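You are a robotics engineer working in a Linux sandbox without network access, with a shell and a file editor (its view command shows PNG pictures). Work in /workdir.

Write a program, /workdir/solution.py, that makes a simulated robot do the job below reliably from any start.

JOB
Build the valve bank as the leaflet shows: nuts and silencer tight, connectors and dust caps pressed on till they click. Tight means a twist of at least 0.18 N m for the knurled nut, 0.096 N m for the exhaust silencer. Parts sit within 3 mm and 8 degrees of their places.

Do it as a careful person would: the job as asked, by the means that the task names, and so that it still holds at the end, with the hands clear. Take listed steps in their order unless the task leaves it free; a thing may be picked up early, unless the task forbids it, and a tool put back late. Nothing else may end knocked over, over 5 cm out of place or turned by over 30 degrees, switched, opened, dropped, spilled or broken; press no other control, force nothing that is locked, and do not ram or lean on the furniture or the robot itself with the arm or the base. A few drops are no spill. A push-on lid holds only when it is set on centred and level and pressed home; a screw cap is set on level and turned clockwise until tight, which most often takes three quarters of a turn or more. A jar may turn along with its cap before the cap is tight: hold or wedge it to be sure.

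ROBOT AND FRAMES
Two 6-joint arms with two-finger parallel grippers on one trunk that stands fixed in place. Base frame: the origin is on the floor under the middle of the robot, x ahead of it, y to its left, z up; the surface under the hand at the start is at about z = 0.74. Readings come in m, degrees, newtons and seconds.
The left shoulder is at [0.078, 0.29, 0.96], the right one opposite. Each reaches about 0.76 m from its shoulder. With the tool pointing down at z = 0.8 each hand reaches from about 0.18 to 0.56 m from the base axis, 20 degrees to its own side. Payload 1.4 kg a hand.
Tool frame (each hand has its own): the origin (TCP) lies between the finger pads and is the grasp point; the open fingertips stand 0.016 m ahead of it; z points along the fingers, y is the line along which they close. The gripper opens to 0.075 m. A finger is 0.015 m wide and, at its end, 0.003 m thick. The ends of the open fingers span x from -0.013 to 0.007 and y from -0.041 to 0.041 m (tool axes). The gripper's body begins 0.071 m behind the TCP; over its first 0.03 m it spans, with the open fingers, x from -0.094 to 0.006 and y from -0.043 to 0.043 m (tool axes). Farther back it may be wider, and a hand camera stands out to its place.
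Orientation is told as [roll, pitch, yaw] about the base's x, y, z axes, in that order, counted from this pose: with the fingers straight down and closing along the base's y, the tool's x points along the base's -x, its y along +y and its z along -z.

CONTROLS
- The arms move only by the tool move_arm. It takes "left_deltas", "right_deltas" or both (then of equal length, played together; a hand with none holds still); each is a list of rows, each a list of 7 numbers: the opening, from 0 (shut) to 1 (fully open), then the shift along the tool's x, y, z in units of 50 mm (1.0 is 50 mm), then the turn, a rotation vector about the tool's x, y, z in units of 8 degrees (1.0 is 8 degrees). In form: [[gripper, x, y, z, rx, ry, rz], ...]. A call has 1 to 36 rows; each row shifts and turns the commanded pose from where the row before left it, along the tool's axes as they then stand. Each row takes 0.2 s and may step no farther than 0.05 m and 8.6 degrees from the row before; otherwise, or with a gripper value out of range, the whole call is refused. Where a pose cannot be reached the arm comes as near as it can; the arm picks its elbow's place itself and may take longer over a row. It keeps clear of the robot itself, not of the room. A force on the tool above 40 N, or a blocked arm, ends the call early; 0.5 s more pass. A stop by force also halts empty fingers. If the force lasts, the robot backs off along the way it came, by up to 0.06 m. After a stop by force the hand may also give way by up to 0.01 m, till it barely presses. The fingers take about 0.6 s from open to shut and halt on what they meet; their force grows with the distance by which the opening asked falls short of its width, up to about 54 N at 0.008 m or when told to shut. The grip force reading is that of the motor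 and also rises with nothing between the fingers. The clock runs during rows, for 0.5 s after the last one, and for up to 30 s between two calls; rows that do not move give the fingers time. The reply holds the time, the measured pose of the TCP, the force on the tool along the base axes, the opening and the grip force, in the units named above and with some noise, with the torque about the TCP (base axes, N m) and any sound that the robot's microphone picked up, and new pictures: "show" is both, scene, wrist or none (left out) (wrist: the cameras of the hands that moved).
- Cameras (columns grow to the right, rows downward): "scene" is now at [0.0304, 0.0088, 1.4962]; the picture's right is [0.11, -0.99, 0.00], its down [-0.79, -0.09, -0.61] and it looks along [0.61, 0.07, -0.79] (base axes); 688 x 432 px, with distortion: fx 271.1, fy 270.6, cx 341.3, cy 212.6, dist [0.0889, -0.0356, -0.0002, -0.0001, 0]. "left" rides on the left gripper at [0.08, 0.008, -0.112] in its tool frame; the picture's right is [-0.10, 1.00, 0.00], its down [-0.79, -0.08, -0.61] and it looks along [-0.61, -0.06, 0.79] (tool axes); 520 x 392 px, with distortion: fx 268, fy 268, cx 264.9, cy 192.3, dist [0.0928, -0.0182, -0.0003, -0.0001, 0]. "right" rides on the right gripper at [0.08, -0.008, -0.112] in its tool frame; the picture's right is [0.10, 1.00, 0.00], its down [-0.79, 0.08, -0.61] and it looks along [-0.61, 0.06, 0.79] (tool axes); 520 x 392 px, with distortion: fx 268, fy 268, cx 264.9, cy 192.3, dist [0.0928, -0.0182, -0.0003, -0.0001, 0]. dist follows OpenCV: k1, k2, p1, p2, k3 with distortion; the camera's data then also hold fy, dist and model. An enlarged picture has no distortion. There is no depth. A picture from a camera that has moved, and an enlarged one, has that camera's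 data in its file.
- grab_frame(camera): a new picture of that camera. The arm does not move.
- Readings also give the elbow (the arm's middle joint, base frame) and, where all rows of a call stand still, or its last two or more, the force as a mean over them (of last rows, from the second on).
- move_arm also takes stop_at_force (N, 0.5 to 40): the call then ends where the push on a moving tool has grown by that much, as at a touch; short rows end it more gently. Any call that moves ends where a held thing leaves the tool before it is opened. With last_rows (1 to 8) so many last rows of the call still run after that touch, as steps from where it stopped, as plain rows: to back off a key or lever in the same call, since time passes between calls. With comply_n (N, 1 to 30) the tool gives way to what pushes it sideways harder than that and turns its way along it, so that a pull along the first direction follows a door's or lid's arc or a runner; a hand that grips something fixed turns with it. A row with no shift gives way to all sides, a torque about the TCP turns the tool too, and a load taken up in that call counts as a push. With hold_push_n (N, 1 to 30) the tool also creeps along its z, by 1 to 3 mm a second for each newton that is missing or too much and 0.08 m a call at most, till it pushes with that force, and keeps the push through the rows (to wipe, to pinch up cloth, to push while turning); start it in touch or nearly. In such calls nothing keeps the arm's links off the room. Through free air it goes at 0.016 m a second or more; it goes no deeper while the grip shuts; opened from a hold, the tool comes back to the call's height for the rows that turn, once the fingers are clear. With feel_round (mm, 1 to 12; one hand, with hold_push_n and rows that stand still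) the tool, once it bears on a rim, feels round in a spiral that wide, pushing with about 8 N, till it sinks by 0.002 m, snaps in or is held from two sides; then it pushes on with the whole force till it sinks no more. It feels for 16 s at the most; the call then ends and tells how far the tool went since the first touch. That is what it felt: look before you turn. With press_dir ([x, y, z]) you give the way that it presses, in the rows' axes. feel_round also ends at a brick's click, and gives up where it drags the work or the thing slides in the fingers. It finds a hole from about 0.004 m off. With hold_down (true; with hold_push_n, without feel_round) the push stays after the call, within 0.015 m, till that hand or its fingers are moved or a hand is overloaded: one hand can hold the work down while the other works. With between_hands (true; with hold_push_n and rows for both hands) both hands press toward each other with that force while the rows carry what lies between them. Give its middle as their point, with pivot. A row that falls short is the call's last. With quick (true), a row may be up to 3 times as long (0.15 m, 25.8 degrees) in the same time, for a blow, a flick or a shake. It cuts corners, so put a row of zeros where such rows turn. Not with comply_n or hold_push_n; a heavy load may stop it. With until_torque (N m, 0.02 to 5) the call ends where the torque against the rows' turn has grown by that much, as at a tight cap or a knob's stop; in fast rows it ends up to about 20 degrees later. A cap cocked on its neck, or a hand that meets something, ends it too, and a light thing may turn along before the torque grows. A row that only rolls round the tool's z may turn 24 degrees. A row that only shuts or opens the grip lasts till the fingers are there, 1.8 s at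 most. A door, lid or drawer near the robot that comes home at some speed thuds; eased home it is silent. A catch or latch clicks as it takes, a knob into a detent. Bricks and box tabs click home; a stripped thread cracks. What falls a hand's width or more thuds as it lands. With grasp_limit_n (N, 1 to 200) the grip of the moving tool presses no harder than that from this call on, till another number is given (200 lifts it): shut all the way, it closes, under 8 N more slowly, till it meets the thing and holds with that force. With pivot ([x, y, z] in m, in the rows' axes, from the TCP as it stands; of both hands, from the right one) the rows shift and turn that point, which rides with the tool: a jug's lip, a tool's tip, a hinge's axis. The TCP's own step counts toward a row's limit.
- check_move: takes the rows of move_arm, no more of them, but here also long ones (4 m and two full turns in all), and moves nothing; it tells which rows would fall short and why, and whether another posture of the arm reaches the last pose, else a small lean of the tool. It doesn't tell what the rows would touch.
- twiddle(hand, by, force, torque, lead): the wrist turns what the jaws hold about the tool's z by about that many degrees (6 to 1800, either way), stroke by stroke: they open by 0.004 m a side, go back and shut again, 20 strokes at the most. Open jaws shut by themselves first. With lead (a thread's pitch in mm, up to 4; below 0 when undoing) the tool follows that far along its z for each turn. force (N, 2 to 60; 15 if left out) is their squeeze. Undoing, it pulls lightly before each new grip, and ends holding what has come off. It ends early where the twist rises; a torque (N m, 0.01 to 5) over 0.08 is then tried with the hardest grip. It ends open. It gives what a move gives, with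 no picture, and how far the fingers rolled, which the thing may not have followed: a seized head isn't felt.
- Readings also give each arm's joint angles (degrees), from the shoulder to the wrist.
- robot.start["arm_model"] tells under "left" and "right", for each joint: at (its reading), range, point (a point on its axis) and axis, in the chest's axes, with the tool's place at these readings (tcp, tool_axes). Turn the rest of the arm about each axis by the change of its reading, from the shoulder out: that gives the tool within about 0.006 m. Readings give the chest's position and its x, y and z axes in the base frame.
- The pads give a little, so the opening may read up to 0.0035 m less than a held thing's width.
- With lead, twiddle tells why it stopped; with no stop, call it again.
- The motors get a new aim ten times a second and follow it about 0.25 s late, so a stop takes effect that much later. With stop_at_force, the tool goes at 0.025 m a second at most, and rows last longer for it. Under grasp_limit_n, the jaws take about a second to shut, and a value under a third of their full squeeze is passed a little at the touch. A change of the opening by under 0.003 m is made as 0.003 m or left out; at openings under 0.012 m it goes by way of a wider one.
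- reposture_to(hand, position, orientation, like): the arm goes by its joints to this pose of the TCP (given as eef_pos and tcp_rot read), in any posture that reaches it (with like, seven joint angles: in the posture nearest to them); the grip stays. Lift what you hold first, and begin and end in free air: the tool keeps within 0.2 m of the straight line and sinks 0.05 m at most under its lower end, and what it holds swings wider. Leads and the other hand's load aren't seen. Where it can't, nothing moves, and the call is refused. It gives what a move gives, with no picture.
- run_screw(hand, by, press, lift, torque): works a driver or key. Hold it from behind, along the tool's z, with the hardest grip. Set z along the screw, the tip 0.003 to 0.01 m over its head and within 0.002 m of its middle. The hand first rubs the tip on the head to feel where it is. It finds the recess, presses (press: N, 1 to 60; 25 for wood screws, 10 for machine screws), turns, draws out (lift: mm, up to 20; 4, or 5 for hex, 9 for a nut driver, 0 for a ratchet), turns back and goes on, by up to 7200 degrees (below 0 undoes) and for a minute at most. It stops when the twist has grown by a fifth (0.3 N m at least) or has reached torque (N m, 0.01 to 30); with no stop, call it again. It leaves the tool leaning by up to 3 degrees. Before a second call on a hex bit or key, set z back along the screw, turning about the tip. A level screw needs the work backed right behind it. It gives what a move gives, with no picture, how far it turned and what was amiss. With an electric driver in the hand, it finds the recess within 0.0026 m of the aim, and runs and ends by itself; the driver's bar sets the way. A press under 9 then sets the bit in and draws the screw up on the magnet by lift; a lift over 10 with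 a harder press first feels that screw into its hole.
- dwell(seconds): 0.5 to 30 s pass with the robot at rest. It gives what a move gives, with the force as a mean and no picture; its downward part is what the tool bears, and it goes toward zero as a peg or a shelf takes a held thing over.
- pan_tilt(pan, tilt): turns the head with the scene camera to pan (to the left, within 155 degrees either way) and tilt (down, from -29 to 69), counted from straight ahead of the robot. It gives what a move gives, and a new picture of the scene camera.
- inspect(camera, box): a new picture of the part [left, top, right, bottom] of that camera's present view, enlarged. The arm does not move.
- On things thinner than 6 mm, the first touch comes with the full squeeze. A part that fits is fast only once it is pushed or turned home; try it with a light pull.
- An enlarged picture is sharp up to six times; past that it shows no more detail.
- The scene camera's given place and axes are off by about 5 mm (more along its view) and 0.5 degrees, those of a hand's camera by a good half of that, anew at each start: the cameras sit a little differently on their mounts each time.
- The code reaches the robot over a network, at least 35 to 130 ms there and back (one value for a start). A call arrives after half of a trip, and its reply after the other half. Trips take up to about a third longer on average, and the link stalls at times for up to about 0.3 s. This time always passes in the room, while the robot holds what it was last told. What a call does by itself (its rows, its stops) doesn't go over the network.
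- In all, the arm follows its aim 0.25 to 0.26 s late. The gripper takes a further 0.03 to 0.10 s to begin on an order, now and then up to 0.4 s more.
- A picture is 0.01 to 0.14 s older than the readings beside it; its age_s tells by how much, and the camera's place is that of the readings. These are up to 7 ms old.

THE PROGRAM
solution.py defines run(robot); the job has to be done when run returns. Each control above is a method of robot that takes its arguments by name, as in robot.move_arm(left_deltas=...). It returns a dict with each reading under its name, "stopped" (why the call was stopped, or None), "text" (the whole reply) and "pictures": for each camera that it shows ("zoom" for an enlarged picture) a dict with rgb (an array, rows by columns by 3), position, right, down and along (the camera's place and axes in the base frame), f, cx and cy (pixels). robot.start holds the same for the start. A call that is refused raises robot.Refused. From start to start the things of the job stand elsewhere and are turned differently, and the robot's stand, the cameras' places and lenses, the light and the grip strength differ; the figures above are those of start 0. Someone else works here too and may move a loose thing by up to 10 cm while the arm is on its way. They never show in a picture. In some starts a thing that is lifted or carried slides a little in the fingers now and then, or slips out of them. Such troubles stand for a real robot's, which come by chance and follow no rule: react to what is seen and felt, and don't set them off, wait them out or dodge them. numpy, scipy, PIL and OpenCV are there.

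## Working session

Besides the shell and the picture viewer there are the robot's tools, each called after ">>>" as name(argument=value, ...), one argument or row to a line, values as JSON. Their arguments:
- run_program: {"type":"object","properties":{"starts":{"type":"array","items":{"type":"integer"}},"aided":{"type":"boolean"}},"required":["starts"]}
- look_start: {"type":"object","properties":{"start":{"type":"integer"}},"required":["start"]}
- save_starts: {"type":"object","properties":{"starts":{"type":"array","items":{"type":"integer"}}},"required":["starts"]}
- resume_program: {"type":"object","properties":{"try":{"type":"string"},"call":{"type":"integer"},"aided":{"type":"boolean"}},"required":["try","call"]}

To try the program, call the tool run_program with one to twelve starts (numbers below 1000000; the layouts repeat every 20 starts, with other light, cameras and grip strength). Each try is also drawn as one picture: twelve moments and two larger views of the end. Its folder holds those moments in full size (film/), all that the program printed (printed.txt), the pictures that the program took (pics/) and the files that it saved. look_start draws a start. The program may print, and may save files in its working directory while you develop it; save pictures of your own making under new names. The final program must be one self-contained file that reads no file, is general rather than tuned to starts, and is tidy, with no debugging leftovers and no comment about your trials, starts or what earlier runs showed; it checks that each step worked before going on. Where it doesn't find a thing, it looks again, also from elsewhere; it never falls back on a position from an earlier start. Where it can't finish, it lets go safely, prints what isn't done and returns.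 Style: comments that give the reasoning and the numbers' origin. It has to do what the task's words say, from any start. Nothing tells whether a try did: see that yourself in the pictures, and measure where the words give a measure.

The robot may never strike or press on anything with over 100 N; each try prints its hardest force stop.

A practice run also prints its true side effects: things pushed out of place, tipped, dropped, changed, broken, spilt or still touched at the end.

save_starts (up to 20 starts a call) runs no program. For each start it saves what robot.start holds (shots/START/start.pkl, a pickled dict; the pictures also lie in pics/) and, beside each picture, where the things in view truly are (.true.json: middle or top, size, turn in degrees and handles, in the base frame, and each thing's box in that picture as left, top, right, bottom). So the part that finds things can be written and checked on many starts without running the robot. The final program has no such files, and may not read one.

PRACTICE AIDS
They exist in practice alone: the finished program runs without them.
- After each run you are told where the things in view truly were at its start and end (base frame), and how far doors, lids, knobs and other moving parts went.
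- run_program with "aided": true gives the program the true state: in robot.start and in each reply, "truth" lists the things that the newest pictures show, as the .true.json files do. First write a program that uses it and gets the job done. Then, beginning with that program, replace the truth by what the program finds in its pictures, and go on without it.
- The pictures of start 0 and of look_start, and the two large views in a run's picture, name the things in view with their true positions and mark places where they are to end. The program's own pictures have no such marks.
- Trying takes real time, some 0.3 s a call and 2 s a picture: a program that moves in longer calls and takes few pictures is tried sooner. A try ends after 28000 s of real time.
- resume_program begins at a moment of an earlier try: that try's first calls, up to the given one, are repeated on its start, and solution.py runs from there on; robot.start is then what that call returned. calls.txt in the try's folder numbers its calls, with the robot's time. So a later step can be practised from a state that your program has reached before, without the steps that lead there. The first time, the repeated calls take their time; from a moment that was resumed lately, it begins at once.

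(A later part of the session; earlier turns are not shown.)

View /workdir/runs/032_start149/film.png

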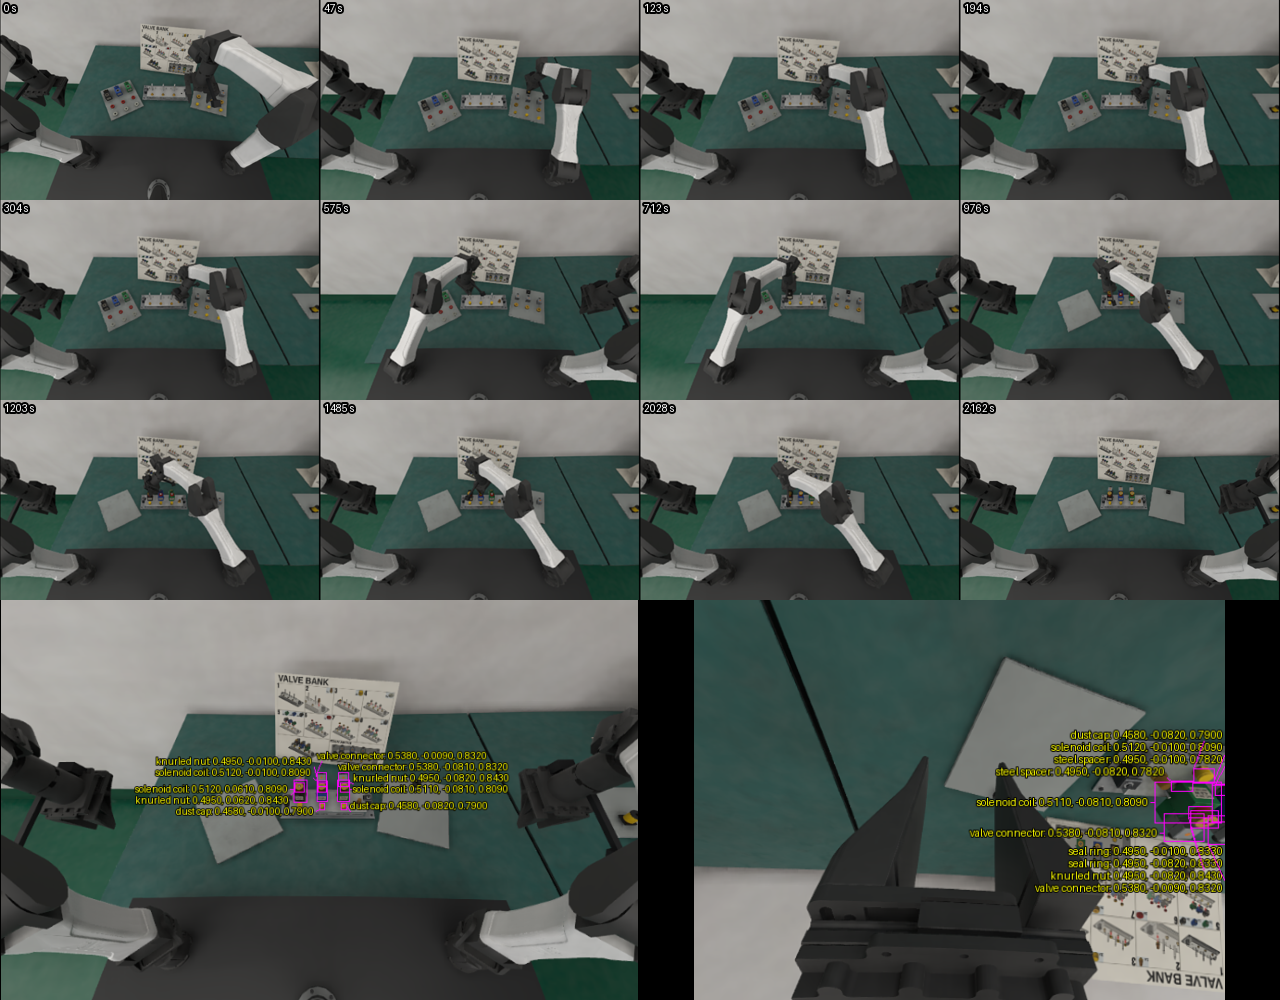

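```bash
cd /workdir && sed -n 268,400p src/60_job.py; echo ------; cat exp15.py; echo -----; cat exp11.py; echo ----; cat dbg.py; cat build.py
```

```text
        part = Part(load.kind, hand.tool @ load.at, strayed=True)
        hand.let_go()
        hand.rise(load.kind.height + 15)
        self.loose.append(part)
        return part

    def examine(self, hand, kind, suspect):
        """Look with a hand's camera, from up to three sides, for a part of this kind where the suspect is.

        If it is found, it takes the suspect's place among the loose parts.
        """
        points = carry(suspect.at, suspect.kind.rough.points)
        spot = np.r_[points.mean(axis=0)[:2], BLOCK_Z if points[:, 2].min() > BLOCK_Z - 10 else MAT_Z - 3]
        others = [part for part in self.loose if part is not suspect]
        obstacles = self.obstacles()
        hand.opening = FULL_OPENING
        for yaw in heading(hand, suspect.at) + np.array([0, 50, -50]):
            views = [pose(spot + 75 * UP, hand_rot(yaw, tilt)) for tilt in range(5, 50, 10)]
            views = [view for view in views if awkwardness(hand, view, 10, FULL_OPENING, obstacles) < 8]
            if not views:
                continue
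            hand.move(*flight(hand, views[0]), step=40)
            picture = hand.picture(spot + kind.height / 3 * UP, 2.5 * kind.height + 70)
            back = inverse(hand.camera)
            blockers = [(part.kind.rough, back @ part.at, 3.0) for part in others
                        if part.kind is not UNKNOWN and np.linalg.norm(part.at[:3, 3] - spot) < 110]
            fit = identify(picture, kind, back, spot, hand.blockers() + [(self.built(), back @ self.bank, -1.0)] + blockers)
            seen = hand.camera @ fit.at
            log("  examine p%d" % self.robot.pics, kind.name, spot, round(fit.share, 2), fit.count, seen[:3, 3], "up", seen[2, :3], "yaw %.0f" % yaw_of(seen))  #D
            checkpoint("ex%d" % self.robot.pics, self.robot, (self, hand, kind, spot, others))  #D
            if fit.share > 0.64 and fit.count > 120 and (kind not in COILS or coil_by_colour(picture, fit.at) is kind):
                if kind is NUT and seen[:3, 2] @ suspect.at[:3, 2] < 0:      # its two faces look alike
                    seen = kind.overturned(seen)
                middle = carry(seen, kind.middle)
                self.loose = [part for part in others
                              if part.kind is not UNKNOWN or np.linalg.norm(part.at[:3, 3] - middle) > 2 * kind.width]
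                self.loose.append(Part(kind, seen, strayed=True))
                return self.loose[-1]
        return None

    def retrieve(self, step):
        """Find a part that has been dropped or moved, and stand it up. Returns as choose does."""
        kind = step.kind
        sources = [part for part in reversed(self.taken) if part.kind is kind][:2]
        suspects = [part for part in self.loose if part.kind in (kind, UNKNOWN)]
        suspects.sort(key=lambda part: (part.kind is UNKNOWN,
                                        min((np.linalg.norm((part.at - old.at)[:3, 3]) for old in sources), default=0)))
        for suspect in suspects[:4] + sources:      # what the head can't see lies, most likely, where it was lifted
            hand = self.hands[0 if suspect.at[1, 3] > 0 else 1]
            self.call_up(hand)
            part = self.examine(hand, kind, suspect)
            if part:
                return self.stand_up(hand, step, part)
        raise Mishap(f"no {kind.name} is found")

    def stand_up(self, hand, step, part):
        """Regrasp a strayed part till it can be fetched. Returns as choose does."""
        kind = step.kind
        for _ in range(6):
            way = lean_of(part.at) < 12 and self.choose(step, [part])
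            if way:
                return way
            cost, at, hold, width = best_regrasp(hand, part, self.obstacles(without=part), self.tried)
            if cost == math.inf:
                raise Mishap(f"the {kind.name} can't be gripped where it lies")
            log("  regrasp %.1f w %.0f" % (cost, width), "fingers", (at @ hold)[:3, 2])  #D
            self.tried.append((at @ hold)[:3, :3])
            self.pick_up(hand, part, at, hold, width, width + 10)
            self.tried.pop()
            part = self.examine(hand, kind, self.set_down(hand))
            if not part:
                raise Mishap(f"the {kind.name} has rolled away")
        raise Mishap(f"the {kind.name} won't stand up")

    # ---- setting it on

    @staticmethod
    def tool_for(hand, seat, height):
        return raised(seat, height) @ inverse(hand.load.at)

    @staticmethod
    def offset(hand, seat):
        """Where the held part is from its seat, along the room's axes."""
        return (hand.tool @ hand.load.at)[:3, 3] - seat[:3, 3]

    def reachable_seat(self, hand, step):
        """The seat to take the held part to; a part that has slid too far for any is set down."""
        cost, seat = self.best_seat(hand, step, inverse(hand.load.at), self.obstacles())
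        if cost == math.inf:
            step.hand = None
            self.set_down(hand)
            raise Mishap(f"the {step.kind.name} can't be set on as it lies in the fingers")
        return seat

    def set_on(self, hand, step):
        """Take the held part over its seat, look from there, and lower it past its gates."""
        seat = self.reachable_seat(hand, step)
        over = self.tool_for(hand, seat, max(step.gates[0] + 12, step.kind.stand + CLEAR_Z + 10 - seat[2, 3]))
        hand.move(*flight(hand, over), step=35)
        self.look_at_bank(hand)
        hand.clicked = False
        for _ in range(2):
            hand.move(self.tool_for(hand, seat, step.gates[0] + 10), step=20)
            if not self.look_at_bank(hand):
                raise Mishap("the bank is not seen from over the seat")
            if step.base:
                self.measure_again(hand, step.base)
            self.look_at_load(hand)
            seat = self.reachable_seat(hand, step)
            if self.lower(hand, step, seat):
                step.engaged = True
                return
        raise Mishap(f"the {step.kind.name} doesn't go on")

    def lower(self, hand, step, seat):
        """Lower the part past its gates, steering it along the seat's axis. False if it stays caught.

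        A load pulls the arm up to 6 mm aside, and the joints stick and slip; the trim takes that out.
        """
        foot = hand.load.at[:3, 3]
        trim, push, stalls, waits = np.zeros(3), 0.0, 0, 0
        last = self.offset(hand, seat)[2]
        height = last + gap(hand.read, hand.aim)[2]
        for _ in range(50):
            *aside, z = self.offset(hand, seat)
            log("    z%.1f push %.1f" % (height, push), self.offset(hand, seat), trim[:2], hand.force)  #D
            if z < step.inside:
                return True
            # Once it is on the tube or in the hole, these guide it.
            guided = z < step.gates[0] - 3
            trim[:2] = np.clip(trim[:2] - (0.2 if guided else 0.65) * np.array(aside), -10, 10)
            stalls = stalls + 1 if height < z - 4.4 and last - z < 0.3 else 0
            push = min(push + 0.7, 2.1) if stalls else max(push - 0.7, 0.0)
------
def truth(hand,y):
    r=hand.robot.grab_frame(camera=hand.side)
    T=r['truth'];T=T['things'] if isinstance(T,dict) else T
    return ' '.join('%s %.0f'%(t['name'].split()[-1],t['yaw']) for t in T if abs(t['centre'][1]-y)<.012 and .49<t['centre'][0]<.52)
def run(robot):
    robot=Tap(robot);job=restore('031_start141','left_nut',robot)
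    for h in job.hands: h.chain.limits[2,0]=math.radians(15)
    nut=job.steps[13];coil=nut.on.on;hand=job.hands[1];kind=coil.kind
    log('start',truth(hand,.062))
    ob=job.obstacles();opts=[]
    for tilt in TILTS:
        hold=grasp(kind,tilt);opts.append((best_variant(hand,kind,coil.at,hold,50,kind.width+14,ob,0)[0]+.15*tilt,tilt))
    log(opts);hold=grasp(kind,min(opts)[1]);at=coil.at;hand.opening=kind.width+14
    hand.move(*flight(hand,raised(at@hold,45)),step=30);hand.renew_aim();job.look_at_bank(hand)
    hand.move(at@hold,step=12);job.take_hold(hand,kind,at,hold,1,1.2,squeeze=45)
    log('gripped',truth(hand,.062),hand.width)
    axis=pose(at[:3,3]);y0=yaw_of(at)
    for d in range(1,9):
        a=hand.reading_for(job.tool_for(hand,spun(axis,y0+d),0));hand.send(hand.between(hand.aim,a,10)+[a])
        log(d,'hand %.1f twist %.2f'%(yaw_of(hand.tool@hand.load.at)-yaw_of(job.bank),hand.twist(axis[:3,3])),hand.force,hand.width,truth(hand,.062))
        if yaw_of(hand.tool@hand.load.at)-yaw_of(job.bank)>1.5: break
    hand.let_go();hand.rise(45);job.look_at_bank(hand);job.measure_again(hand,coil);log('after',truth(hand,.062))
    send=Hand.send;Y=[.062]
    stroke=Job.stroke
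    def st(self,hand,step,axis,yaw,end,height,idle,firm):
        def s2(h,*a,**k):
            send(h,*a,**k)
            if height<1.3: log('          T',truth(h,Y[0]))
        Hand.send=s2
        try: return stroke(self,hand,step,axis,yaw,end,height,idle,firm)
        finally: Hand.send=send
    Job.stroke=st
    nut.fast=False;nut.snug=True;nut.at=None;job.do(nut);log('retightened',truth(hand,.062))
    for k,y in ((14,-.01),(15,-.082)):
        Y[0]=y;log('====',k);job.do(job.steps[k])
-----
def overturn(job,step,hand):
    kind=step.kind;seat=job.seat_of(step);tilt,first,last=best_stroke(hand,kind,seat,kind.width+14,job.obstacles())
    yaw=30+(wrapped(yaw_of(step.at)-30,60) if kind.period else 0);axis=pose(seat[:3,3]);at=spun(axis,yaw);hold=grasp(kind,tilt);hand.opening=kind.width+14
    hand.move(aloft(hand,hand.tool),aloft(hand,at@hold),raised(at@hold,30));hand.renew_aim();job.look_at_bank(hand)
    hand.move(at@hold,step=10);hand.settle(at@hold,1,1);hand.grip(0,grasp_limit_n=200);hand.load=Part(kind,inverse(hand.tool)@at)
    try:
        for y in np.arange(yaw-3,yaw-40,-3):
            a=hand.reading_for(job.tool_for(hand,spun(axis,y),0));hand.send(hand.between(hand.aim,a,10)+[a]);log('   over %.0f twist %.2f w %.1f'%(y,hand.twist(axis[:3,3]),hand.width))
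    except Mishap as e: log(e)
    hand.let_go();hand.rise(30)
def go(robot,job,over=False,upto=None,first=0):
    for step in job.steps[first:upto]:
        if step.at is None and (step.on is None or step.on.at is not None):
            log('====',step.name,'[%d]'%robot.n,max(h.reply['clock'] for h in job.hands))
            job.do(step);checkpoint(step.name.replace(' ','_'),robot,job)
    if over:
        job.park(job.hands[0]);overturn(job,job.steps[0],job.hands[1]);overturn(job,job.steps[15],job.hands[1])
    job.park(*job.hands)
    print('undone',[s.name for s in job.steps[first:upto] if s.at is None])
def run(robot):
    robot=Tap(robot);go(robot,Job(robot))
----
# ---- development logging
import pickle as _pk, time as _time, copy as _copy
np.set_printoptions(suppress=True,precision=2,linewidth=200)
_LOG=open('log.txt','w')
def log(*a):
    print(*a,file=_LOG,flush=True)
def g6(v): return np.round(np.asarray(v)*[1,1,1,57.3,57.3,57.3],2)
def extra(r):
    keep=[l for l in r['text'].split('\n') if not any(l.startswith(k) for k in('clock','left_','right_','chest','head pan')) and 'allow a turn' not in l]
    return ' | '.join(keep)
class Tap:
    def __init__(s,robot,n=0):
        s.r=robot;s.n=n;s.start=robot.start;s.Refused=robot.Refused;s.pics=0;s.rec=open('calls.pkl','wb')
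    def __getattr__(s,name):
        f=getattr(s.r,name)
        def call(**k):
            s.n+=1;r=f(**k)
            if r.get('pictures'): s.pics+=1
            _pk.dump((s.n,name,k,{a:b for a,b in r.items() if a!='pictures'}),s.rec);s.rec.flush()
            if name not in('inspect','grab_frame','pan_tilt'):
                e=extra(r)
                if e.strip(' |'): log('   [%d]'%s.n,e[:300])
            return r
        return call
_AIMS=open('aims.pkl','wb')
_send=Hand.send
def _logged(self,aims,*a,**k):
    try: _send(self,aims,*a,**k)
    finally: _pk.dump((self.robot.n,self.side,aims[-1],self.read,self.joints,self.force,self.torque,self.width,self.tool),_AIMS);_AIMS.flush()
Hand.send=_logged
def checkpoint(name,robot,objs):
    class P(_pk.Pickler):
        def persistent_id(s,o):
            if o is robot: return 'robot'
            if isinstance(o,type) and globals().get(o.__name__) is o: return 'cls:'+o.__name__
            if isinstance(o,Kind): return 'kind:'+o.name
            if callable(o) and hasattr(o,'__name__') and globals().get(o.__name__) is o: return 'cls:'+o.__name__
    P(open('ck_%s.pkl'%name,'wb')).dump((robot.n,objs));open('cks.txt','a').write('%s %d\n'%(name,robot.n))
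def restore(run,name,robot):
    class U(_pk.Unpickler):
        def persistent_load(s,i): return robot if i=='robot' else [k for k in KINDS+[HOLDER,UNKNOWN] if k.name==i[5:]][0] if i[:5]=='kind:' else globals()[i[4:]]
    import glob
    robot.n,objs=U(open(glob.glob('/workdir/runs/%s*/ck_%s.pkl'%(run,name))[0],'rb')).load()
    return objs
"""build.py -> final solution (lines ending in #D dropped); build.py dbg.py exp.py -> development build"""
import sys,glob
s=''.join(open(f).read().rstrip()+'\n\n\n' for f in sorted(glob.glob('/workdir/src/*.py'))).rstrip()+'\n'
if len(sys.argv)==1: s=''.join(l for l in s.splitlines(True) if not l.rstrip().endswith('#D'))
for f in sys.argv[1:]: s+='\n\n'+open(f).read()
open('/workdir/solution.py','w').write(s)
compile(s,'solution.py','exec')
```

```bash
cd /workdir && cat src/50_hand.py src/55_plan.py
```

```text
# ---------------------------------------------------------------- an arm and its hand

class Mishap(Exception):
    """A step went wrong in a way that another try may mend."""


def skew(v):
    return np.array([[0, -v[2], v[1]], [v[2], 0, -v[0]], [-v[1], v[0], 0]])


def hand_rot(yaw, tilt):
    """Tool axes with the fingers leaning outward by tilt degrees, in the direction yaw."""
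    return yawed(yaw) @ turn((0, -math.radians(tilt), 0)) @ TOOL_DOWN


class Chain:
    """The arm's kinematics, from robot.start["arm_model"]; the third entry there is no joint."""

    JOINTS = [0, 1, 3, 4, 5, 6]

    def __init__(self, model, chest):
        self.home = np.radians(model["at"])[self.JOINTS]
        self.limits = np.radians(model["range"])[self.JOINTS]
        self.limits[2, 0] = math.radians(15)    # by these axes the arm is straight at 14, and bends backward below that
        self.points = carry(chest, 1000 * np.array(model["point"])[self.JOINTS])
        self.axes = unit(np.array(model["axis"])[self.JOINTS]) @ chest[:3, :3].T
        self.tool = chest @ pose(1000 * np.array(model["tcp"]), tidy_rot(np.array(model["tool_axes"]).T))

    def forward(self, q):
        """The tool's pose and its Jacobian."""
        frame, points, axes = np.eye(4), [], []
        for point, axis, angle in zip(self.points, self.axes, q - self.home):
            points.append(carry(frame, point))
            axes.append(frame[:3, :3] @ axis)
            rot = turn(axis * angle)
            frame = frame @ pose(point - rot @ point, rot)
        tool = frame @ self.tool
        return tool, np.vstack([np.cross(axes, tool[:3, 3] - np.array(points)).T, np.transpose(axes)])

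    def solve(self, target, q):
        """Joint angles for a tool pose, from a first guess, and the mm by which they miss it."""
        scale = np.array([1, 1, 1, 200, 200, 200.0])
        for _ in range(40):
            tool, jacobian = self.forward(q)
            miss, jacobian = scale * gap(tool, target), scale[:, None] * jacobian
            if np.linalg.norm(miss) < 0.02:
                break
            damping = 10 + 100 * np.linalg.norm(miss)       # keeps it from swinging about a straight elbow
            step = np.linalg.solve(jacobian.T @ jacobian + damping * np.eye(6), jacobian.T @ miss)
            q = np.clip(q + step * min(1, 0.3 / np.abs(step).max()), *self.limits.T)
        return q, float(np.linalg.norm(miss))

    def slack(self, target, q):
        """Degrees left before the elbow is straight or a wrist joint is at its end; below 0 out of reach."""
        q, miss = self.solve(target, q)
        q = np.degrees(q)
        return -miss if miss > 0.5 else min(q[2] - 12, 2 * (88 - abs(q[3])), 2 * (88 - abs(q[4] - 90)), 118 - abs(q[5]))


class PoseError:
    """Kalman filter for the step from the tool's read pose to its true one, fed by the hand's pictures.

    The step is linear in: an offset of each joint, an offset of the whole arm, the sag of the three
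    pitch joints, the play in the base joint, a smooth rest (random waves over the joint angles) and
    a passing rest that is forgotten as the arm moves on. Their sizes add up to the some millimetres
    and 2 to 6 degrees by which the arm's readings are said to be off.
    """

    PLAY = math.radians(0.14)
    PASSING = np.array([0.5, 0.5, 0.6, 0.002, 0.002, 0.0015])

    def __init__(self, chain):
        self.chain = chain
        random = np.random.default_rng(0)
        self.waves = random.normal(size=(24, 6)) / 0.6
        self.phases = random.uniform(0, 2 * np.pi, 24)
        self.state = np.zeros(6 + 6 + 4 + 3 + 1 + 6 * 24)
        self.covariance = np.eye(len(self.state))
        self.state[19] = 2.5                # the play is scaled so that its usual size is 2.5 deviations
        self.joints, self.play = chain.home, 0.0

    def play_at(self, q):
        """The base joint's link lags its motor: -1 to 1 across the play."""
        return float(np.clip(self.play - (q[0] - self.joints[0]) / self.PLAY, -1, 1))

    def kept(self, q):
        return math.exp(-np.abs(q - self.joints).max() / math.radians(25))

    def features(self, q):
        tool, jacobian = self.chain.forward(q)
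        arm = tool[:3, 3] - (490, 0, BLOCK_Z)
        whole = np.c_[np.eye(6, 3) * 5, np.r_[np.cross(UP, arm), UP] * 0.01]
        lever = np.abs(jacobian[2, 1:4]) / (450, 250, 150)      # the load's lever on each pitch joint
        waves = np.cos(self.waves @ q + self.phases) / math.sqrt(12)
        return np.c_[np.diag(self.PASSING) * self.kept(q), jacobian * math.radians(2.2), whole,
                     jacobian[:, 1:4] * lever * math.radians(1.0), jacobian[:, 0] * self.play_at(q) * self.PLAY / 2.5,
                     np.kron(waves, np.diag([1, 1, 1, 0.002, 0.002, 0.002]))]

    def at(self, q):
        return self.features(q) @ self.state

    def moved(self, q, forget=0.0):
        kept = self.kept(q) * (1 - forget)
        self.state[:6] *= kept
        self.covariance[:6] *= kept
        self.covariance[:, :6] *= kept
        self.covariance[:6, :6] += (1 - kept ** 2) * np.eye(6)
        self.play, self.joints = self.play_at(q), q

    def learn(self, link, before, after, step):
        """Take in a fit that moved link @ state by step and shrank its covariance from before to after."""
        gain = self.covariance @ link.T @ np.linalg.inv(before)
        self.state = self.state + gain @ step
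        self.covariance = self.covariance - gain @ (before - after) @ gain.T


class Hand:
    """Moves are given as true poses of the tool; the pose error is taken off before they are sent."""

    # The joints' stiffness (N mm per radian), which is torque over lag where a fingertip presses on
    # the block, and the share of the way to the aim by which the readings then run ahead of the links.
    STIFFNESS = np.array([80.0, 80, 80, 10, 10, 10]) * 1000
    FLEX = 0.09

    def __init__(self, robot, side):
        self.robot, self.side = robot, side
        start = robot.start
        chest = pose(1000 * np.array(start["chest position"]), tidy_rot(np.array(start["chest axes"]).T))
        self.chain = Chain(start["arm_model"][side], chest)
        self.error = PoseError(self.chain)
        self.clicked = False
        self.take(start)
        self.aim = self.read
        self.opening = self.width
        self.load = None                    # the Part that the hand holds, in the tool's frame
        self.lens = Picture(start["pictures"][side])
        self.nominal_mount = inverse(self.lens.camera) @ self.read  # the tool in the camera's frame
        self.mount = self.nominal_mount
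        # Up and out to the side, where it hides nothing from the head.
        self.home = pose((285, math.copysign(460, self.chain.points[0, 1]), 1003), hand_rot(0, 12))

    # ---- readings

    def take(self, reply):
        key = self.side + "_"
        if key + "eef_pos" not in reply:
            return reply
        rot = Rotation.from_euler("xyz", reply[key + "tcp_rot"], degrees=True).as_matrix() @ TOOL_DOWN
        self.set_read(pose(1000 * np.array(reply[key + "eef_pos"]), rot))
        self.width = 1000 * reply[key + "grip_width"]
        self.force = np.array(reply[key + "contact_force"])
        self.torque = np.array(reply[key + "ft_torque"])
        self.stopped = reply["stopped"]
        self.rest = None
        self.reply = reply
        return reply

    def set_read(self, read):
        self.read = read
        self.joints = self.chain.solve(read, self.error.joints)[0]
        self.error.moved(self.joints)

    @property
    def tool(self):
        return nudged(self.read, self.error.at(self.joints) - self.FLEX * gap(self.read, self.aim))

    @property
    def camera(self):
        return self.tool @ inverse(self.mount)

    @property
    def parked(self):
        return np.linalg.norm(gap(self.tool, self.home)[:3]) < 60

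    def twist(self, point):
        """The torque (N m) that resists a clockwise turn about the vertical through a point of the room."""
        return self.torque[2] + np.cross(self.tool[:3, 3] - point, self.force)[2] / 1000

    def reading_for(self, target):
        q, read = self.joints, nudged(target, -self.error.at(self.joints))
        for _ in range(2):
            q = self.chain.solve(read, q)[0]
            read = nudged(target, -self.error.at(q))
        return read

    def slack(self, target):
        """As the chain's, but none where the camera comes near the trunk and shoulders, which stop it at about x = 190."""
        q = self.chain.solve(target, self.chain.home)[0]
        x, y, _ = (target @ inverse(self.mount))[:3, 3]
        return min(self.chain.slack(nudged(target, -self.error.at(q)), q), max(x - 190, abs(y) - 400))

    def leaning(self, read, point, push, twist=0.0):
        """The aim at which a tool held at this reading bears straight down with push (N) at a point of its own,
        and twists it clockwise (N m)."""
        q = self.chain.solve(read, self.joints)[0]
        tool, jacobian = self.chain.forward(q)
        force = -push * UP
        wrench = np.r_[force, np.cross(tool[:3, :3] @ point, force) - 1000 * twist * UP]
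        return self.chain.forward(q + jacobian.T @ wrench / self.STIFFNESS)[0] if push else read

    # ---- moving

    def row(self, a, b):
        step = inverse(a) @ b
        shift, turning = step[:3, 3] / 50, np.degrees(turn_vector(step[:3, :3])) / 8
        return [float(v) for v in (min(self.opening / FULL_OPENING, 1), *shift, *turning)]

    def send(self, aims, **options):
        """Play one row for each aim."""
        for first in range(0, len(aims), 36):
            batch = aims[first:first + 36]
            rows = [self.row(a, b) for a, b in zip([self.aim] + batch, batch)]
            reply = self.take(self.robot.move_arm(**{self.side + "_deltas": rows}, **options))
            self.aim = batch[-1]
            self.clicked |= any(word in str(reply.get("heard")) for word in ("snap", "click"))
            if self.stopped or "out of reach" in reply["text"]:
                self.aim = self.read        # the robot's own aim starts again from about here
                raise Mishap(self.stopped or "a pose was out of reach")

    def renew_aim(self):
        """Set the robot's aim anew, in free air.

        Rows are steps from that aim, which can't be read. It is lost after a stop, and over some
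        hundred calls it creeps millimetres away from the one reckoned here.
        """
        before = gap(self.read, self.aim)  #D
        angles = Rotation.from_matrix(self.aim[:3, :3] @ TOOL_DOWN).as_euler("xyz", degrees=True)
        try:
            self.take(self.robot.reposture_to(hand=self.side, position=(self.aim[:3, 3] / 1000).tolist(),
                                              orientation=angles.tolist(),
                                              like=list(self.reply[self.side + "_joint angles"])))
        except self.robot.Refused:
            log("  REFUSED renew")  #D
            pass                            # the old aim still serves; the next renewal mends it
        log("  renew", g6(before), g6(gap(self.read, self.aim)))  #D

    @staticmethod
    def between(a, b, step, degrees=8.0):
        way = gap(a, b)
        count = max(1, math.ceil(np.linalg.norm(way[:3]) / step), math.ceil(np.degrees(np.linalg.norm(way[3:])) / degrees))
        return [nudged(a, way * k / count) for k in range(1, count + 1)]

    def move(self, *targets, step=30.0, **options):
        """Straight lines through the targets, easing into the last one."""
        aims = [self.aim]
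        for target in targets:
            aims += self.between(aims[-1], self.reading_for(target), step)
        aims[-1:] = [nudged(aims[-2], share * gap(aims[-2], aims[-1])) for share in (0.6, 0.9, 1.0, 1.0)]
        self.send(aims[1:], **options)

    def settle(self, target, level, height, tries=8):
        """Correct the aim until the fingertips are within these mm of where the target has them."""
        for _ in range(tries):
            miss = carry(target, FINGERTIP) - carry(self.tool, FINGERTIP)
            if math.hypot(*miss[:2]) < level and abs(miss[2]) < height:
                break
            aim = nudged(self.aim, 0.7 * gap(self.read, self.reading_for(target)))
            self.send(self.between(self.aim, aim, 10.0) + [aim])

    def grip(self, opening, **options):
        self.opening = opening
        self.send([self.aim] * 2, **options)

    def holds(self):
        """Whether the load is still there. The pads give by up to 3.5 mm."""
        if self.load and self.width < self.load.width - 4:
            self.load = None
        return self.load is not None

    def relax(self):
        """Take the aim back to where the hand is, so that it doesn't spring when it lets go."""
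        for _ in range(2):
            if np.linalg.norm(gap(self.aim, self.read) * (1, 1, 1, 200, 200, 200)) > 5:
                self.send(self.between(self.aim, self.read, 15, 4) + [self.read])

    def rise(self, height):
        self.move(raised(self.tool, height / 3), raised(self.tool, height), step=12)

    def let_go(self):
        self.relax()
        self.load = None
        self.grip(self.width + 11)

    def wiggle(self, radius):
        """Circle the aim. The joints' friction and give take up about half of the radius."""
        centre = self.aim
        angles = np.linspace(0, 4 * np.pi, 17)
        radii = radius * np.minimum(1, np.minimum(angles, 4 * np.pi - angles) / np.pi)
        self.send([nudged(centre, np.r_[r * math.cos(a), r * math.sin(a), 0, 0, 0, 0]) for r, a in zip(radii, angles)])
        log("    wiggle", radius)  #D

    # ---- looking

    def picture(self, point=None, span=None):
        """A picture of the hand's camera: the whole view, or span mm across round a point of the room."""
        if point is None:
            picture = Picture(self.take(self.robot.grab_frame(camera=self.side))["pictures"][self.side])
        else:
            box = self.lens.box_round(carry(inverse(self.camera), point), span)
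            picture = Picture(self.take(self.robot.inspect(camera=self.side, box=box))["pictures"]["zoom"])
        # A picture comes without readings, but the camera's place in it tells how the arm has crept on.
        if self.rest is None:
            self.rest = inverse(picture.camera) @ self.read
        self.set_read(picture.camera @ self.rest)
        return picture

    def blockers(self, margin=1.0, load=True):
        out = [(gripper_solids(round(self.width)), self.mount, margin)]
        if self.load and load:
            out.append((self.load.kind.rough, self.mount @ self.load.at, margin))
        return out

    def calibrate(self):
        """Find where the camera sits on its mount, from the outline of the open fingers."""
        pictures = [self.picture(), self.picture(carry(self.tool, (-5, 0, -8)), 130)]
        outline = finger_outline()
        start = pose(slide_onto(pictures[0], outline, self.nominal_mount, 8)[:3, 3], self.nominal_mount[:3, :3])
        trust = spread(2.5, 0.25)           # how far the given place is said to be off
        self.mount = fit_shape(pictures, outline, start, self.nominal_mount, trust, reaches=(8, 6, 4, 3, 2, 2)).at

    def sight(self, picture, shape, where, doubt=None, others=(), least=0.5):
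        """Fit a shape that stands at about where (covariance doubt), learn from it, and return its pose.

        None if less than the least share of its edges is found.
        """
        camera = self.camera
        back = inverse(camera)
        prior = back @ where
        to_camera = np.kron(np.eye(2), back[:3, :3])
        lever = np.eye(6)
        lever[:3, 3:] = -skew(where[:3, 3] - self.read[:3, 3])
        link = -to_camera @ lever @ self.error.features(self.joints)
        own = np.linalg.inv(spread(0.1, 0.04)) + (0 if doubt is None else doubt)
        before = link @ self.error.covariance @ link.T + to_camera @ own @ to_camera.T
        blockers = self.blockers() + [(other, back @ at, 0.5) for other, at in others]
        fit = search_shape(picture, shape, prior, before, blockers)
        self.last_fit = fit  #D
        if fit.merit() < least:
            return None
        self.error.learn(link, before, fit.covariance, gap(prior, fit.at))
        return self.camera @ fit.at


# ---------------------------------------------------------------- choosing how to hold a part
# With the fingers straight down the arms don't reach the bank, so they lean outward. A part keeps
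# its lean in the fingers from the board to its seat, so one tilt has to suit both places.

TILTS = range(15, 55, 5)
CLEAR_Z = BLOCK_Z + TUBE_TOP        # the highest things on the bank


def grasp(kind, tilt):
    """The tool's pose in the frame of a part that it grips across y."""
    rot = hand_rot(0, tilt)
    return pose(kind.hold - rot @ FINGERTIP, rot)


def variants(kind, at):
    """The poses that this one can't be told from."""
    return [spun(at, yaw) for yaw in range(0, 360, kind.period or 10)]


def awkwardness(hand, tool, rise, opening, obstacles):
    """0 for a tool pose that is reached with ease, as is the pose rise above it; infinite if out of the question.

    What lies lower than the fingertips is what the part itself stands on.
    """
    near = obstacles[np.linalg.norm(obstacles - tool[:3, 3], axis=1) < 190]
    near = near[near[:, 2] > carry(tool, FINGERTIP)[2] + 2]
    points = np.vstack([carry(inverse(raised(tool, height)), near) for height in (0, rise / 4, rise / 2)])
    room = gripper_solids(round(opening), True).distance(points)
    slack = min(hand.slack(tool), hand.slack(raised(tool, rise))) if room > 0.5 else 0
    return max(0.0, 28 - slack) ** 2 / 30 + 3 * max(0.0, 4 - room) ** 2 if slack > 4 else math.inf


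def best_variant(hand, kind, at, hold, rise, opening, obstacles, liked_yaw):
    """The variant of a part's pose that is easiest to reach with the tool at hold in its frame, as (cost, pose)."""
    best = (math.inf, at)
    for option in sorted(variants(kind, at), key=lambda option: abs(wrapped(yaw_of(option) - liked_yaw))):
        cost = 0.05 * abs(wrapped(yaw_of(option) - liked_yaw))
        if cost < min(best[0], 7):
            cost += awkwardness(hand, option @ hold, rise, opening, obstacles)
            best = min(best, (cost, option), key=lambda entry: entry[0])
    return best


def heading(hand, at):
    """The yaw in which the arm reaches out to a pose."""
    return bearing(at[:3, 3] - hand.chain.points[0])


def strain(hand, tool, opening, obstacles):
    """0 for a tool pose at which a part is turned with ease.

    With the elbow bent by less than 40 degrees, the hand wanders by millimetres as it turns.
    """
    elbow = math.degrees(hand.chain.solve(hand.reading_for(tool), hand.chain.home)[0][2])
    return max(0.0, awkwardness(hand, tool, 10, opening, obstacles) - 5) + max(0.0, 40 - elbow)


def best_stroke(hand, kind, seat, opening, obstacles):
    """The longest easy clockwise stroke about a seat, as (tilt, first yaw, last yaw).

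    On a hexagon it spans whole sixths of a turn, which bring the fingers back onto flats.
    """
    yaws, best = range(120, -130, -10), (math.inf, None)
    for tilt in TILTS:
        strains = {yaw: strain(hand, spun(seat, yaw) @ grasp(kind, tilt), opening, obstacles) for yaw in yaws}
        for first, length in itertools.product(yaws, range(60, 150, kind.period or 10)):
            last = first - length
            if last in strains:
                worst = max(strains[yaw] for yaw in range(last, first + 1, 10))
                cost = 30 * worst + 1.5 * tilt + 0.1 * abs(first + last) - length
                best = min(best, (cost, (tilt, first, last)), key=lambda entry: entry[0])
    if best[0] == math.inf:
        raise Mishap("there is no room to turn it")
    return best[1]


def lowest(hand, tool):
    """The height of the lowest point of the hand and its load, at this pose of the tool."""
    points = np.vstack([HAND_CORNERS, carry(hand.load.at, hand.load.kind.rough.points)]) if hand.load else HAND_CORNERS
    return carry(tool, points)[:, 2].min()


def eased(hand, tool, slack):
    """The nearest pose that is reached with this slack: moved in or out, and at need turned toward an easy one."""
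    inward = unit((hand.chain.points[0] - tool[:3, 3]) * (1, 1, 0))
    easing = gap(tool, pose(tool[:3, 3], hand_rot(heading(hand, tool), 20)))
    best = (-math.inf, tool)
    changes = itertools.product(range(-48, 100, 8), (0, 0.15, 0.3))
    for way, share in sorted(changes, key=lambda pair: abs(pair[0]) + 400 * pair[1]):
        option = nudged(tool, np.r_[way * inward, share * easing[3:]])
        best = max(best, (hand.slack(option), option), key=lambda entry: entry[0])
        if best[0] > slack:
            break
    return best[1]


def aloft(hand, tool):
    """The pose over this one at which the hand and its load pass over everything; a loaded arm hangs up to 10 mm low."""
    return eased(hand, raised(tool, max(0.0, CLEAR_Z + 22 - lowest(hand, tool))), 12)


def flight(hand, target):
    """The poses up, across and down to a target; by way of an easy one where the wrist can't turn straight there."""
    a, b = aloft(hand, hand.tool), aloft(hand, target)
    if min(hand.slack(nudged(a, share * gap(a, b))) for share in (0.25, 0.5, 0.75)) > 3:
        return [a, b, target]
    middle = nudged(a, gap(a, b) / 2)
    return [a, aloft(hand, pose(middle[:3, 3], hand_rot(heading(hand, middle), 20))), b, target]


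# ---------------------------------------------------------------- standing a toppled part up
# The hand tilts by 40 to 45 degrees either way before its body or camera meets the bench, so one
# regrasp turns a part by a quarter. It is set down before the bank, where the arms reach best.

def best_set_down(hand, load, obstacles):
    """The tool's pose that sets a load on the bench as near to standing as can be, as (cost, pose)."""
    side = np.sign(hand.chain.points[0, 1])
    tilts = np.arange(-56, 57, 2)
    downward = np.c_[np.sin(np.radians(tilts)), 0 * tilts, np.cos(np.radians(tilts))]       # in the tool's frame
    points = carry(load.at, load.kind.rough.points)
    part_depth, hand_depth = (points @ downward.T).max(axis=0), (HAND_CORNERS @ downward.T).max(axis=0)
    options = []
    for rank, (x, y) in enumerate(((340, 60), (335, -10), (320, 130))):
        spot = np.array([x, y * side, TABLE_Z])
        crowding = rank + 0.5 * max(0.0, 70 - np.linalg.norm((obstacles - spot)[:, :2], axis=1).min())
        ahead = heading(hand, pose(spot))
        for down in load.kind.rests:
            # A lean of 20 degrees or a drop of 4.5 mm is as bad as a quarter turn left to do.
            lean = np.degrees(np.arccos(np.clip(downward @ load.at[:3, :3] @ down, -1, 1)))
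            costs = crowding + 20 * (1 + down[2]) + lean ** 2 / 20 + np.maximum(hand_depth - part_depth, 0) ** 2
            k = costs.argmin()
            for yaw in range(-90, 91, 30) if costs[k] < 100 else ():
                rot = hand_rot(ahead + yaw, tilts[k])
                tool = pose(spot + max(part_depth[k], hand_depth[k]) * UP - (rot @ points.mean(axis=0)) * (1, 1, 0), rot)
                # The next grip comes from its top if it lies on its side, else from its front.
                axes = rot @ load.at[:3, :3]
                way_in = bearing(-axes[:, 2] if abs(down[2]) < 0.5 else axes[:, 0] if load.kind.period == 360 else rot[:, 2])
                options.append((costs[k] + 0.05 * abs(wrapped(way_in - ahead)), tool))
    best = (math.inf, None)
    for cost, tool in sorted(options, key=lambda option: option[0]):
        if cost < best[0]:
            cost += awkwardness(hand, tool, 30, load.width + 11, obstacles)
            best = min(best, (cost, tool), key=lambda entry: entry[0])
    return best


def best_regrasp(hand, part, obstacles, tried):
    """The grip on a strayed part that lets it be set down nearest to standing, as (cost, the turn of the
    part's pose to grip it by, the tool's pose in it, width). tried are the tool's axes in grips that have failed.
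    """
    kind, best = part.kind, (math.inf, None, None, None)
    ground = carry(part.at, kind.rough.points)[:, 2].min()
    on_end = abs(part.at[2, 2]) > 0.8
    for at in variants(kind, part.at)[::1 if kind.period else 3] if on_end else [part.at]:
        for point, axis, width in kind.grips:
            if abs(at[2, axis]) >= 0.45:        # the fingers can only close about level
                continue
            for side, tilt in itertools.product((90, -90), (46, 30, 15, 0, -20, -30, -40)):
                rot = hand_rot(bearing(at[:3, axis]) + side, tilt)
                tool = pose(carry(at, point) - rot @ PAD, rot)
                # The body and the camera may hang over a board where the part itself lies beside it.
                dip = 1 + (np.maximum(ground, (0, 0, MAT_Z, MAT_Z)) - carry(tool, HAND_CORNERS)[:, 2]).max()
                if dip > 2.5:
                    continue
                tool = raised(tool, max(dip, 0))
                cost = awkwardness(hand, tool, 30, width + 10, obstacles)
                cost += 15 * sum(np.trace(rot.T @ old) > 2.9 for old in tried)
                if cost < best[0]:
                    load = Part(kind, inverse(tool) @ at)
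                    load.width = width
                    cost += best_set_down(hand, load, obstacles)[0] + 0.03 * width + 0.02 * abs(tilt - 20)
                    best = min(best, (cost, at, inverse(at) @ tool, width), key=lambda entry: entry[0])
    return best
```

```bash
cd /workdir && cat runs/033_start141/printed.txt | tail -90; cat src/30_models.py
```

```text
# ---------------------------------------------------------------- the things
# The sizes are those at which these shapes fit close pictures of the things from several sides.
# The bank's frame: origin on the block's top at the middle tube, x away from its label, y left.

TABLE_Z = 741.0
MAT_Z = 748.0
BLOCK_Z = 778.0
STATIONS = (72.0, 0.0, -72.0)       # y of the three tubes, from the left
TUBE_TOP = 71.0
NIPPLE_X, NIPPLE_TOP = -37.0, 14.0
EXHAUST = (-22.2, -123.9)
PLUG_X, PLUG_Z = 37.0, 30.0         # where a connector sits, in its coil's frame


def bank_shape(step):
    s = Shape(step)
    s.box(-60.25, 59.65, -179.4, 139.35, -34, -30.8, foot=False)
    # The block's edges are bevelled: in front its lower rim shows, at the back its upper one.
    s.loop(np.array([(-52.05, -148, -0.3), (-52.05, 108, -0.3), (29.6, 108, 0), (29.6, -148, 0)]))
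    s.solid([(x, y, z) for y in (-148, 108) for x, z in ((-52.05, -0.3), (29.6, 0), (-52.05, -31), (29.6, -31))])
    s.circle(5.3, 0, *EXHAUST)
    for y in STATIONS:
        s.lathe([(4.96, 0), (4.96, 58.1)], 0, y)
        s.lathe([(4.05, 58.7), (4.05, 69.8), (2.9, 70.9)], 0, y, foot=False)
        for side in (1, -1):
            s.lathe([(2, 0), (2, 19)], 10, y + side * 20.8, foot=False)
        s.prism(hexagon(17), [(0.85, 0), (3.9, 0), (4.85, 0.95)], NIPPLE_X, y)
        s.lathe([(5.95, 4.85), (5.95, 12.9), (4.95, 13.9)], NIPPLE_X, y, foot=False).circle(2.85, 13.9, NIPPLE_X, y)
    for side in (1, -1):            # the clamps only hide things
        s.solid([(x, -20 + side * y, z) for x in (-15, 15) for y in (120, 151) for z in (-0.5, 10)])
        s.solid([(x, -20 + side * y, z) for x in (-15, 15) for y in (127, 151) for z in (-31, 0)])
    return s


def washer_shape(step, radius, height, bore):
    profile = [(radius - 0.55, 0), (radius, 0.55), (radius, height - 0.62), (radius - 0.62, height)]
    return Shape(step).lathe(profile).circle(bore, height).circle(bore, 0)


def cap_shape(step):
    return Shape(step).lathe([(8.45, 0), (9, 0.55), (9, 13.3), (8.28, 14)]).circle(9, 9.9).circle(9, 11.15).circle(6.2, 0)


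def coil_shape(step):
    s = Shape(step).box(-18.1, 17.8, -18, 18, 0, 42).circle(5.25, 42).circle(10.5, 42).circle(5.25, 0)
    s.loop(np.array([(-18.2, y, z) for y, z in ((13.3, 10.5), (13.3, 32.3), (-13.3, 32.3), (-13.3, 10.5))]))
    s.prism(rectangle(34.4, 32, 2), [(0, 2), (2, 0), (27.9, 0), (29.9, 2)], 34.9)
    s.box(27.8, 46.3, -9.1, 9.1, 30, 34.8, foot=False)
    for y in (5, -5):
        s.box(32, 38, y - 0.5, y + 0.5, 34.8, 44, foot=False)
    return s.box(41.5, 42.5, -3, 3, 34.8, 44, foot=False)


def connector_shape(step):
    s = Shape(step).box(-14, 14, -14, 14, 0, 15)
    s.prism(rectangle(28, 28, 1.2), [(16.2, 0), (28.85, 0)])
    top = np.array([(x, y, 30.05) for x, y in ((12.8, 12.8), (-12.8, 12.8), (-12.8, -12.8), (12.8, -12.8))])
    s.loop(top).solid(np.vstack([top, top * (1, 1, 0.5)])).circle(3.95, 30.4)
    gland = Shape(step).lathe([(7.5, 14), (7.5, 26)], foot=False)
    return s.add(gland, pose((0, 0, 17), turn((0, math.pi / 2, 0))))


def silencer_shape(step):
    """The origin is at the underside of the hexagon, two of whose flats face along y."""
    s = Shape(step).prism(hexagon(18.25, 30), [(0, 1), (1, 0), (8, 0), (9, 1)])
    return s.lathe([(7.97, 10), (6.2, 27.05), (5.2, 28.05)]).lathe([(4.9, -8), (4.9, 0)])


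def holder_shape(step):
    return Shape(step).box(-14, 14, -14, 14, 0, 10)


FINGERTIP = np.array([5.5, 0.0, 16.0])      # the fingers' farthest corner, in the tool's frame
PAD = np.array([1.0, 0.0, 12.0])            # as near the fingers' end as a grip holds at any tilt
# What comes lowest as the hand tilts: the two corners of the fingers' ends, their heels and the camera.
HAND_CORNERS = np.array([FINGERTIP, (-5, 0, 15.5), (-94, 0, -48), (105, 0, -95)])
FULL_OPENING = 75.0


def finger_outline():
    """The outline of the fully open fingers, as the hand's camera sees it."""
    s = Shape(1.0)
    for side in (1, -1):
        for path in ([(7, 0, 13.7), (7, 2.8, 13.7)],
                     [(7, 2.2, 13.7), (7, 7.0, -12.9), (7, 22.6, -50.2)],
                     [(-6.85, 0, 12.75), (-17.45, 0, 0.75), (-38.6, 0, -32.2)]):
            path = (np.array(path) + (0, FULL_OPENING / 2, 0)) * (1, side, 1)
            for a, b in zip(path, path[1:]):
                s.line(a, b)
    return s


@functools.lru_cache(maxsize=None)
def gripper_solids(opening, with_camera=False):
    s = Shape().solid([(x, side * max(47, opening / 2 + 25), z) for x in (-97, 7) for side in (1, -1) for z in (-59, -100)])
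    if with_camera:
        s.solid([(x, y, z) for x in (0, 105) for y in (-32, 32) for z in (-95, -140)])
    # A finger's cross-sections from its tip up to its heel: z, the x of its back edge, its thickness.
    sections = [(16, -5, 2.5), (-13, -33, 7.1), (-30, -52, 14.3), (-42, -73, 19.3), (-49, -93, 22.6), (-62, -93, 23)]
    for side in (1, -1):
        for piece in zip(sections, sections[1:]):
            s.solid([(x, side * (opening / 2 + y), z) for z, back, thick in piece for x in (7, back) for y in (0, thick)])
    return s
```

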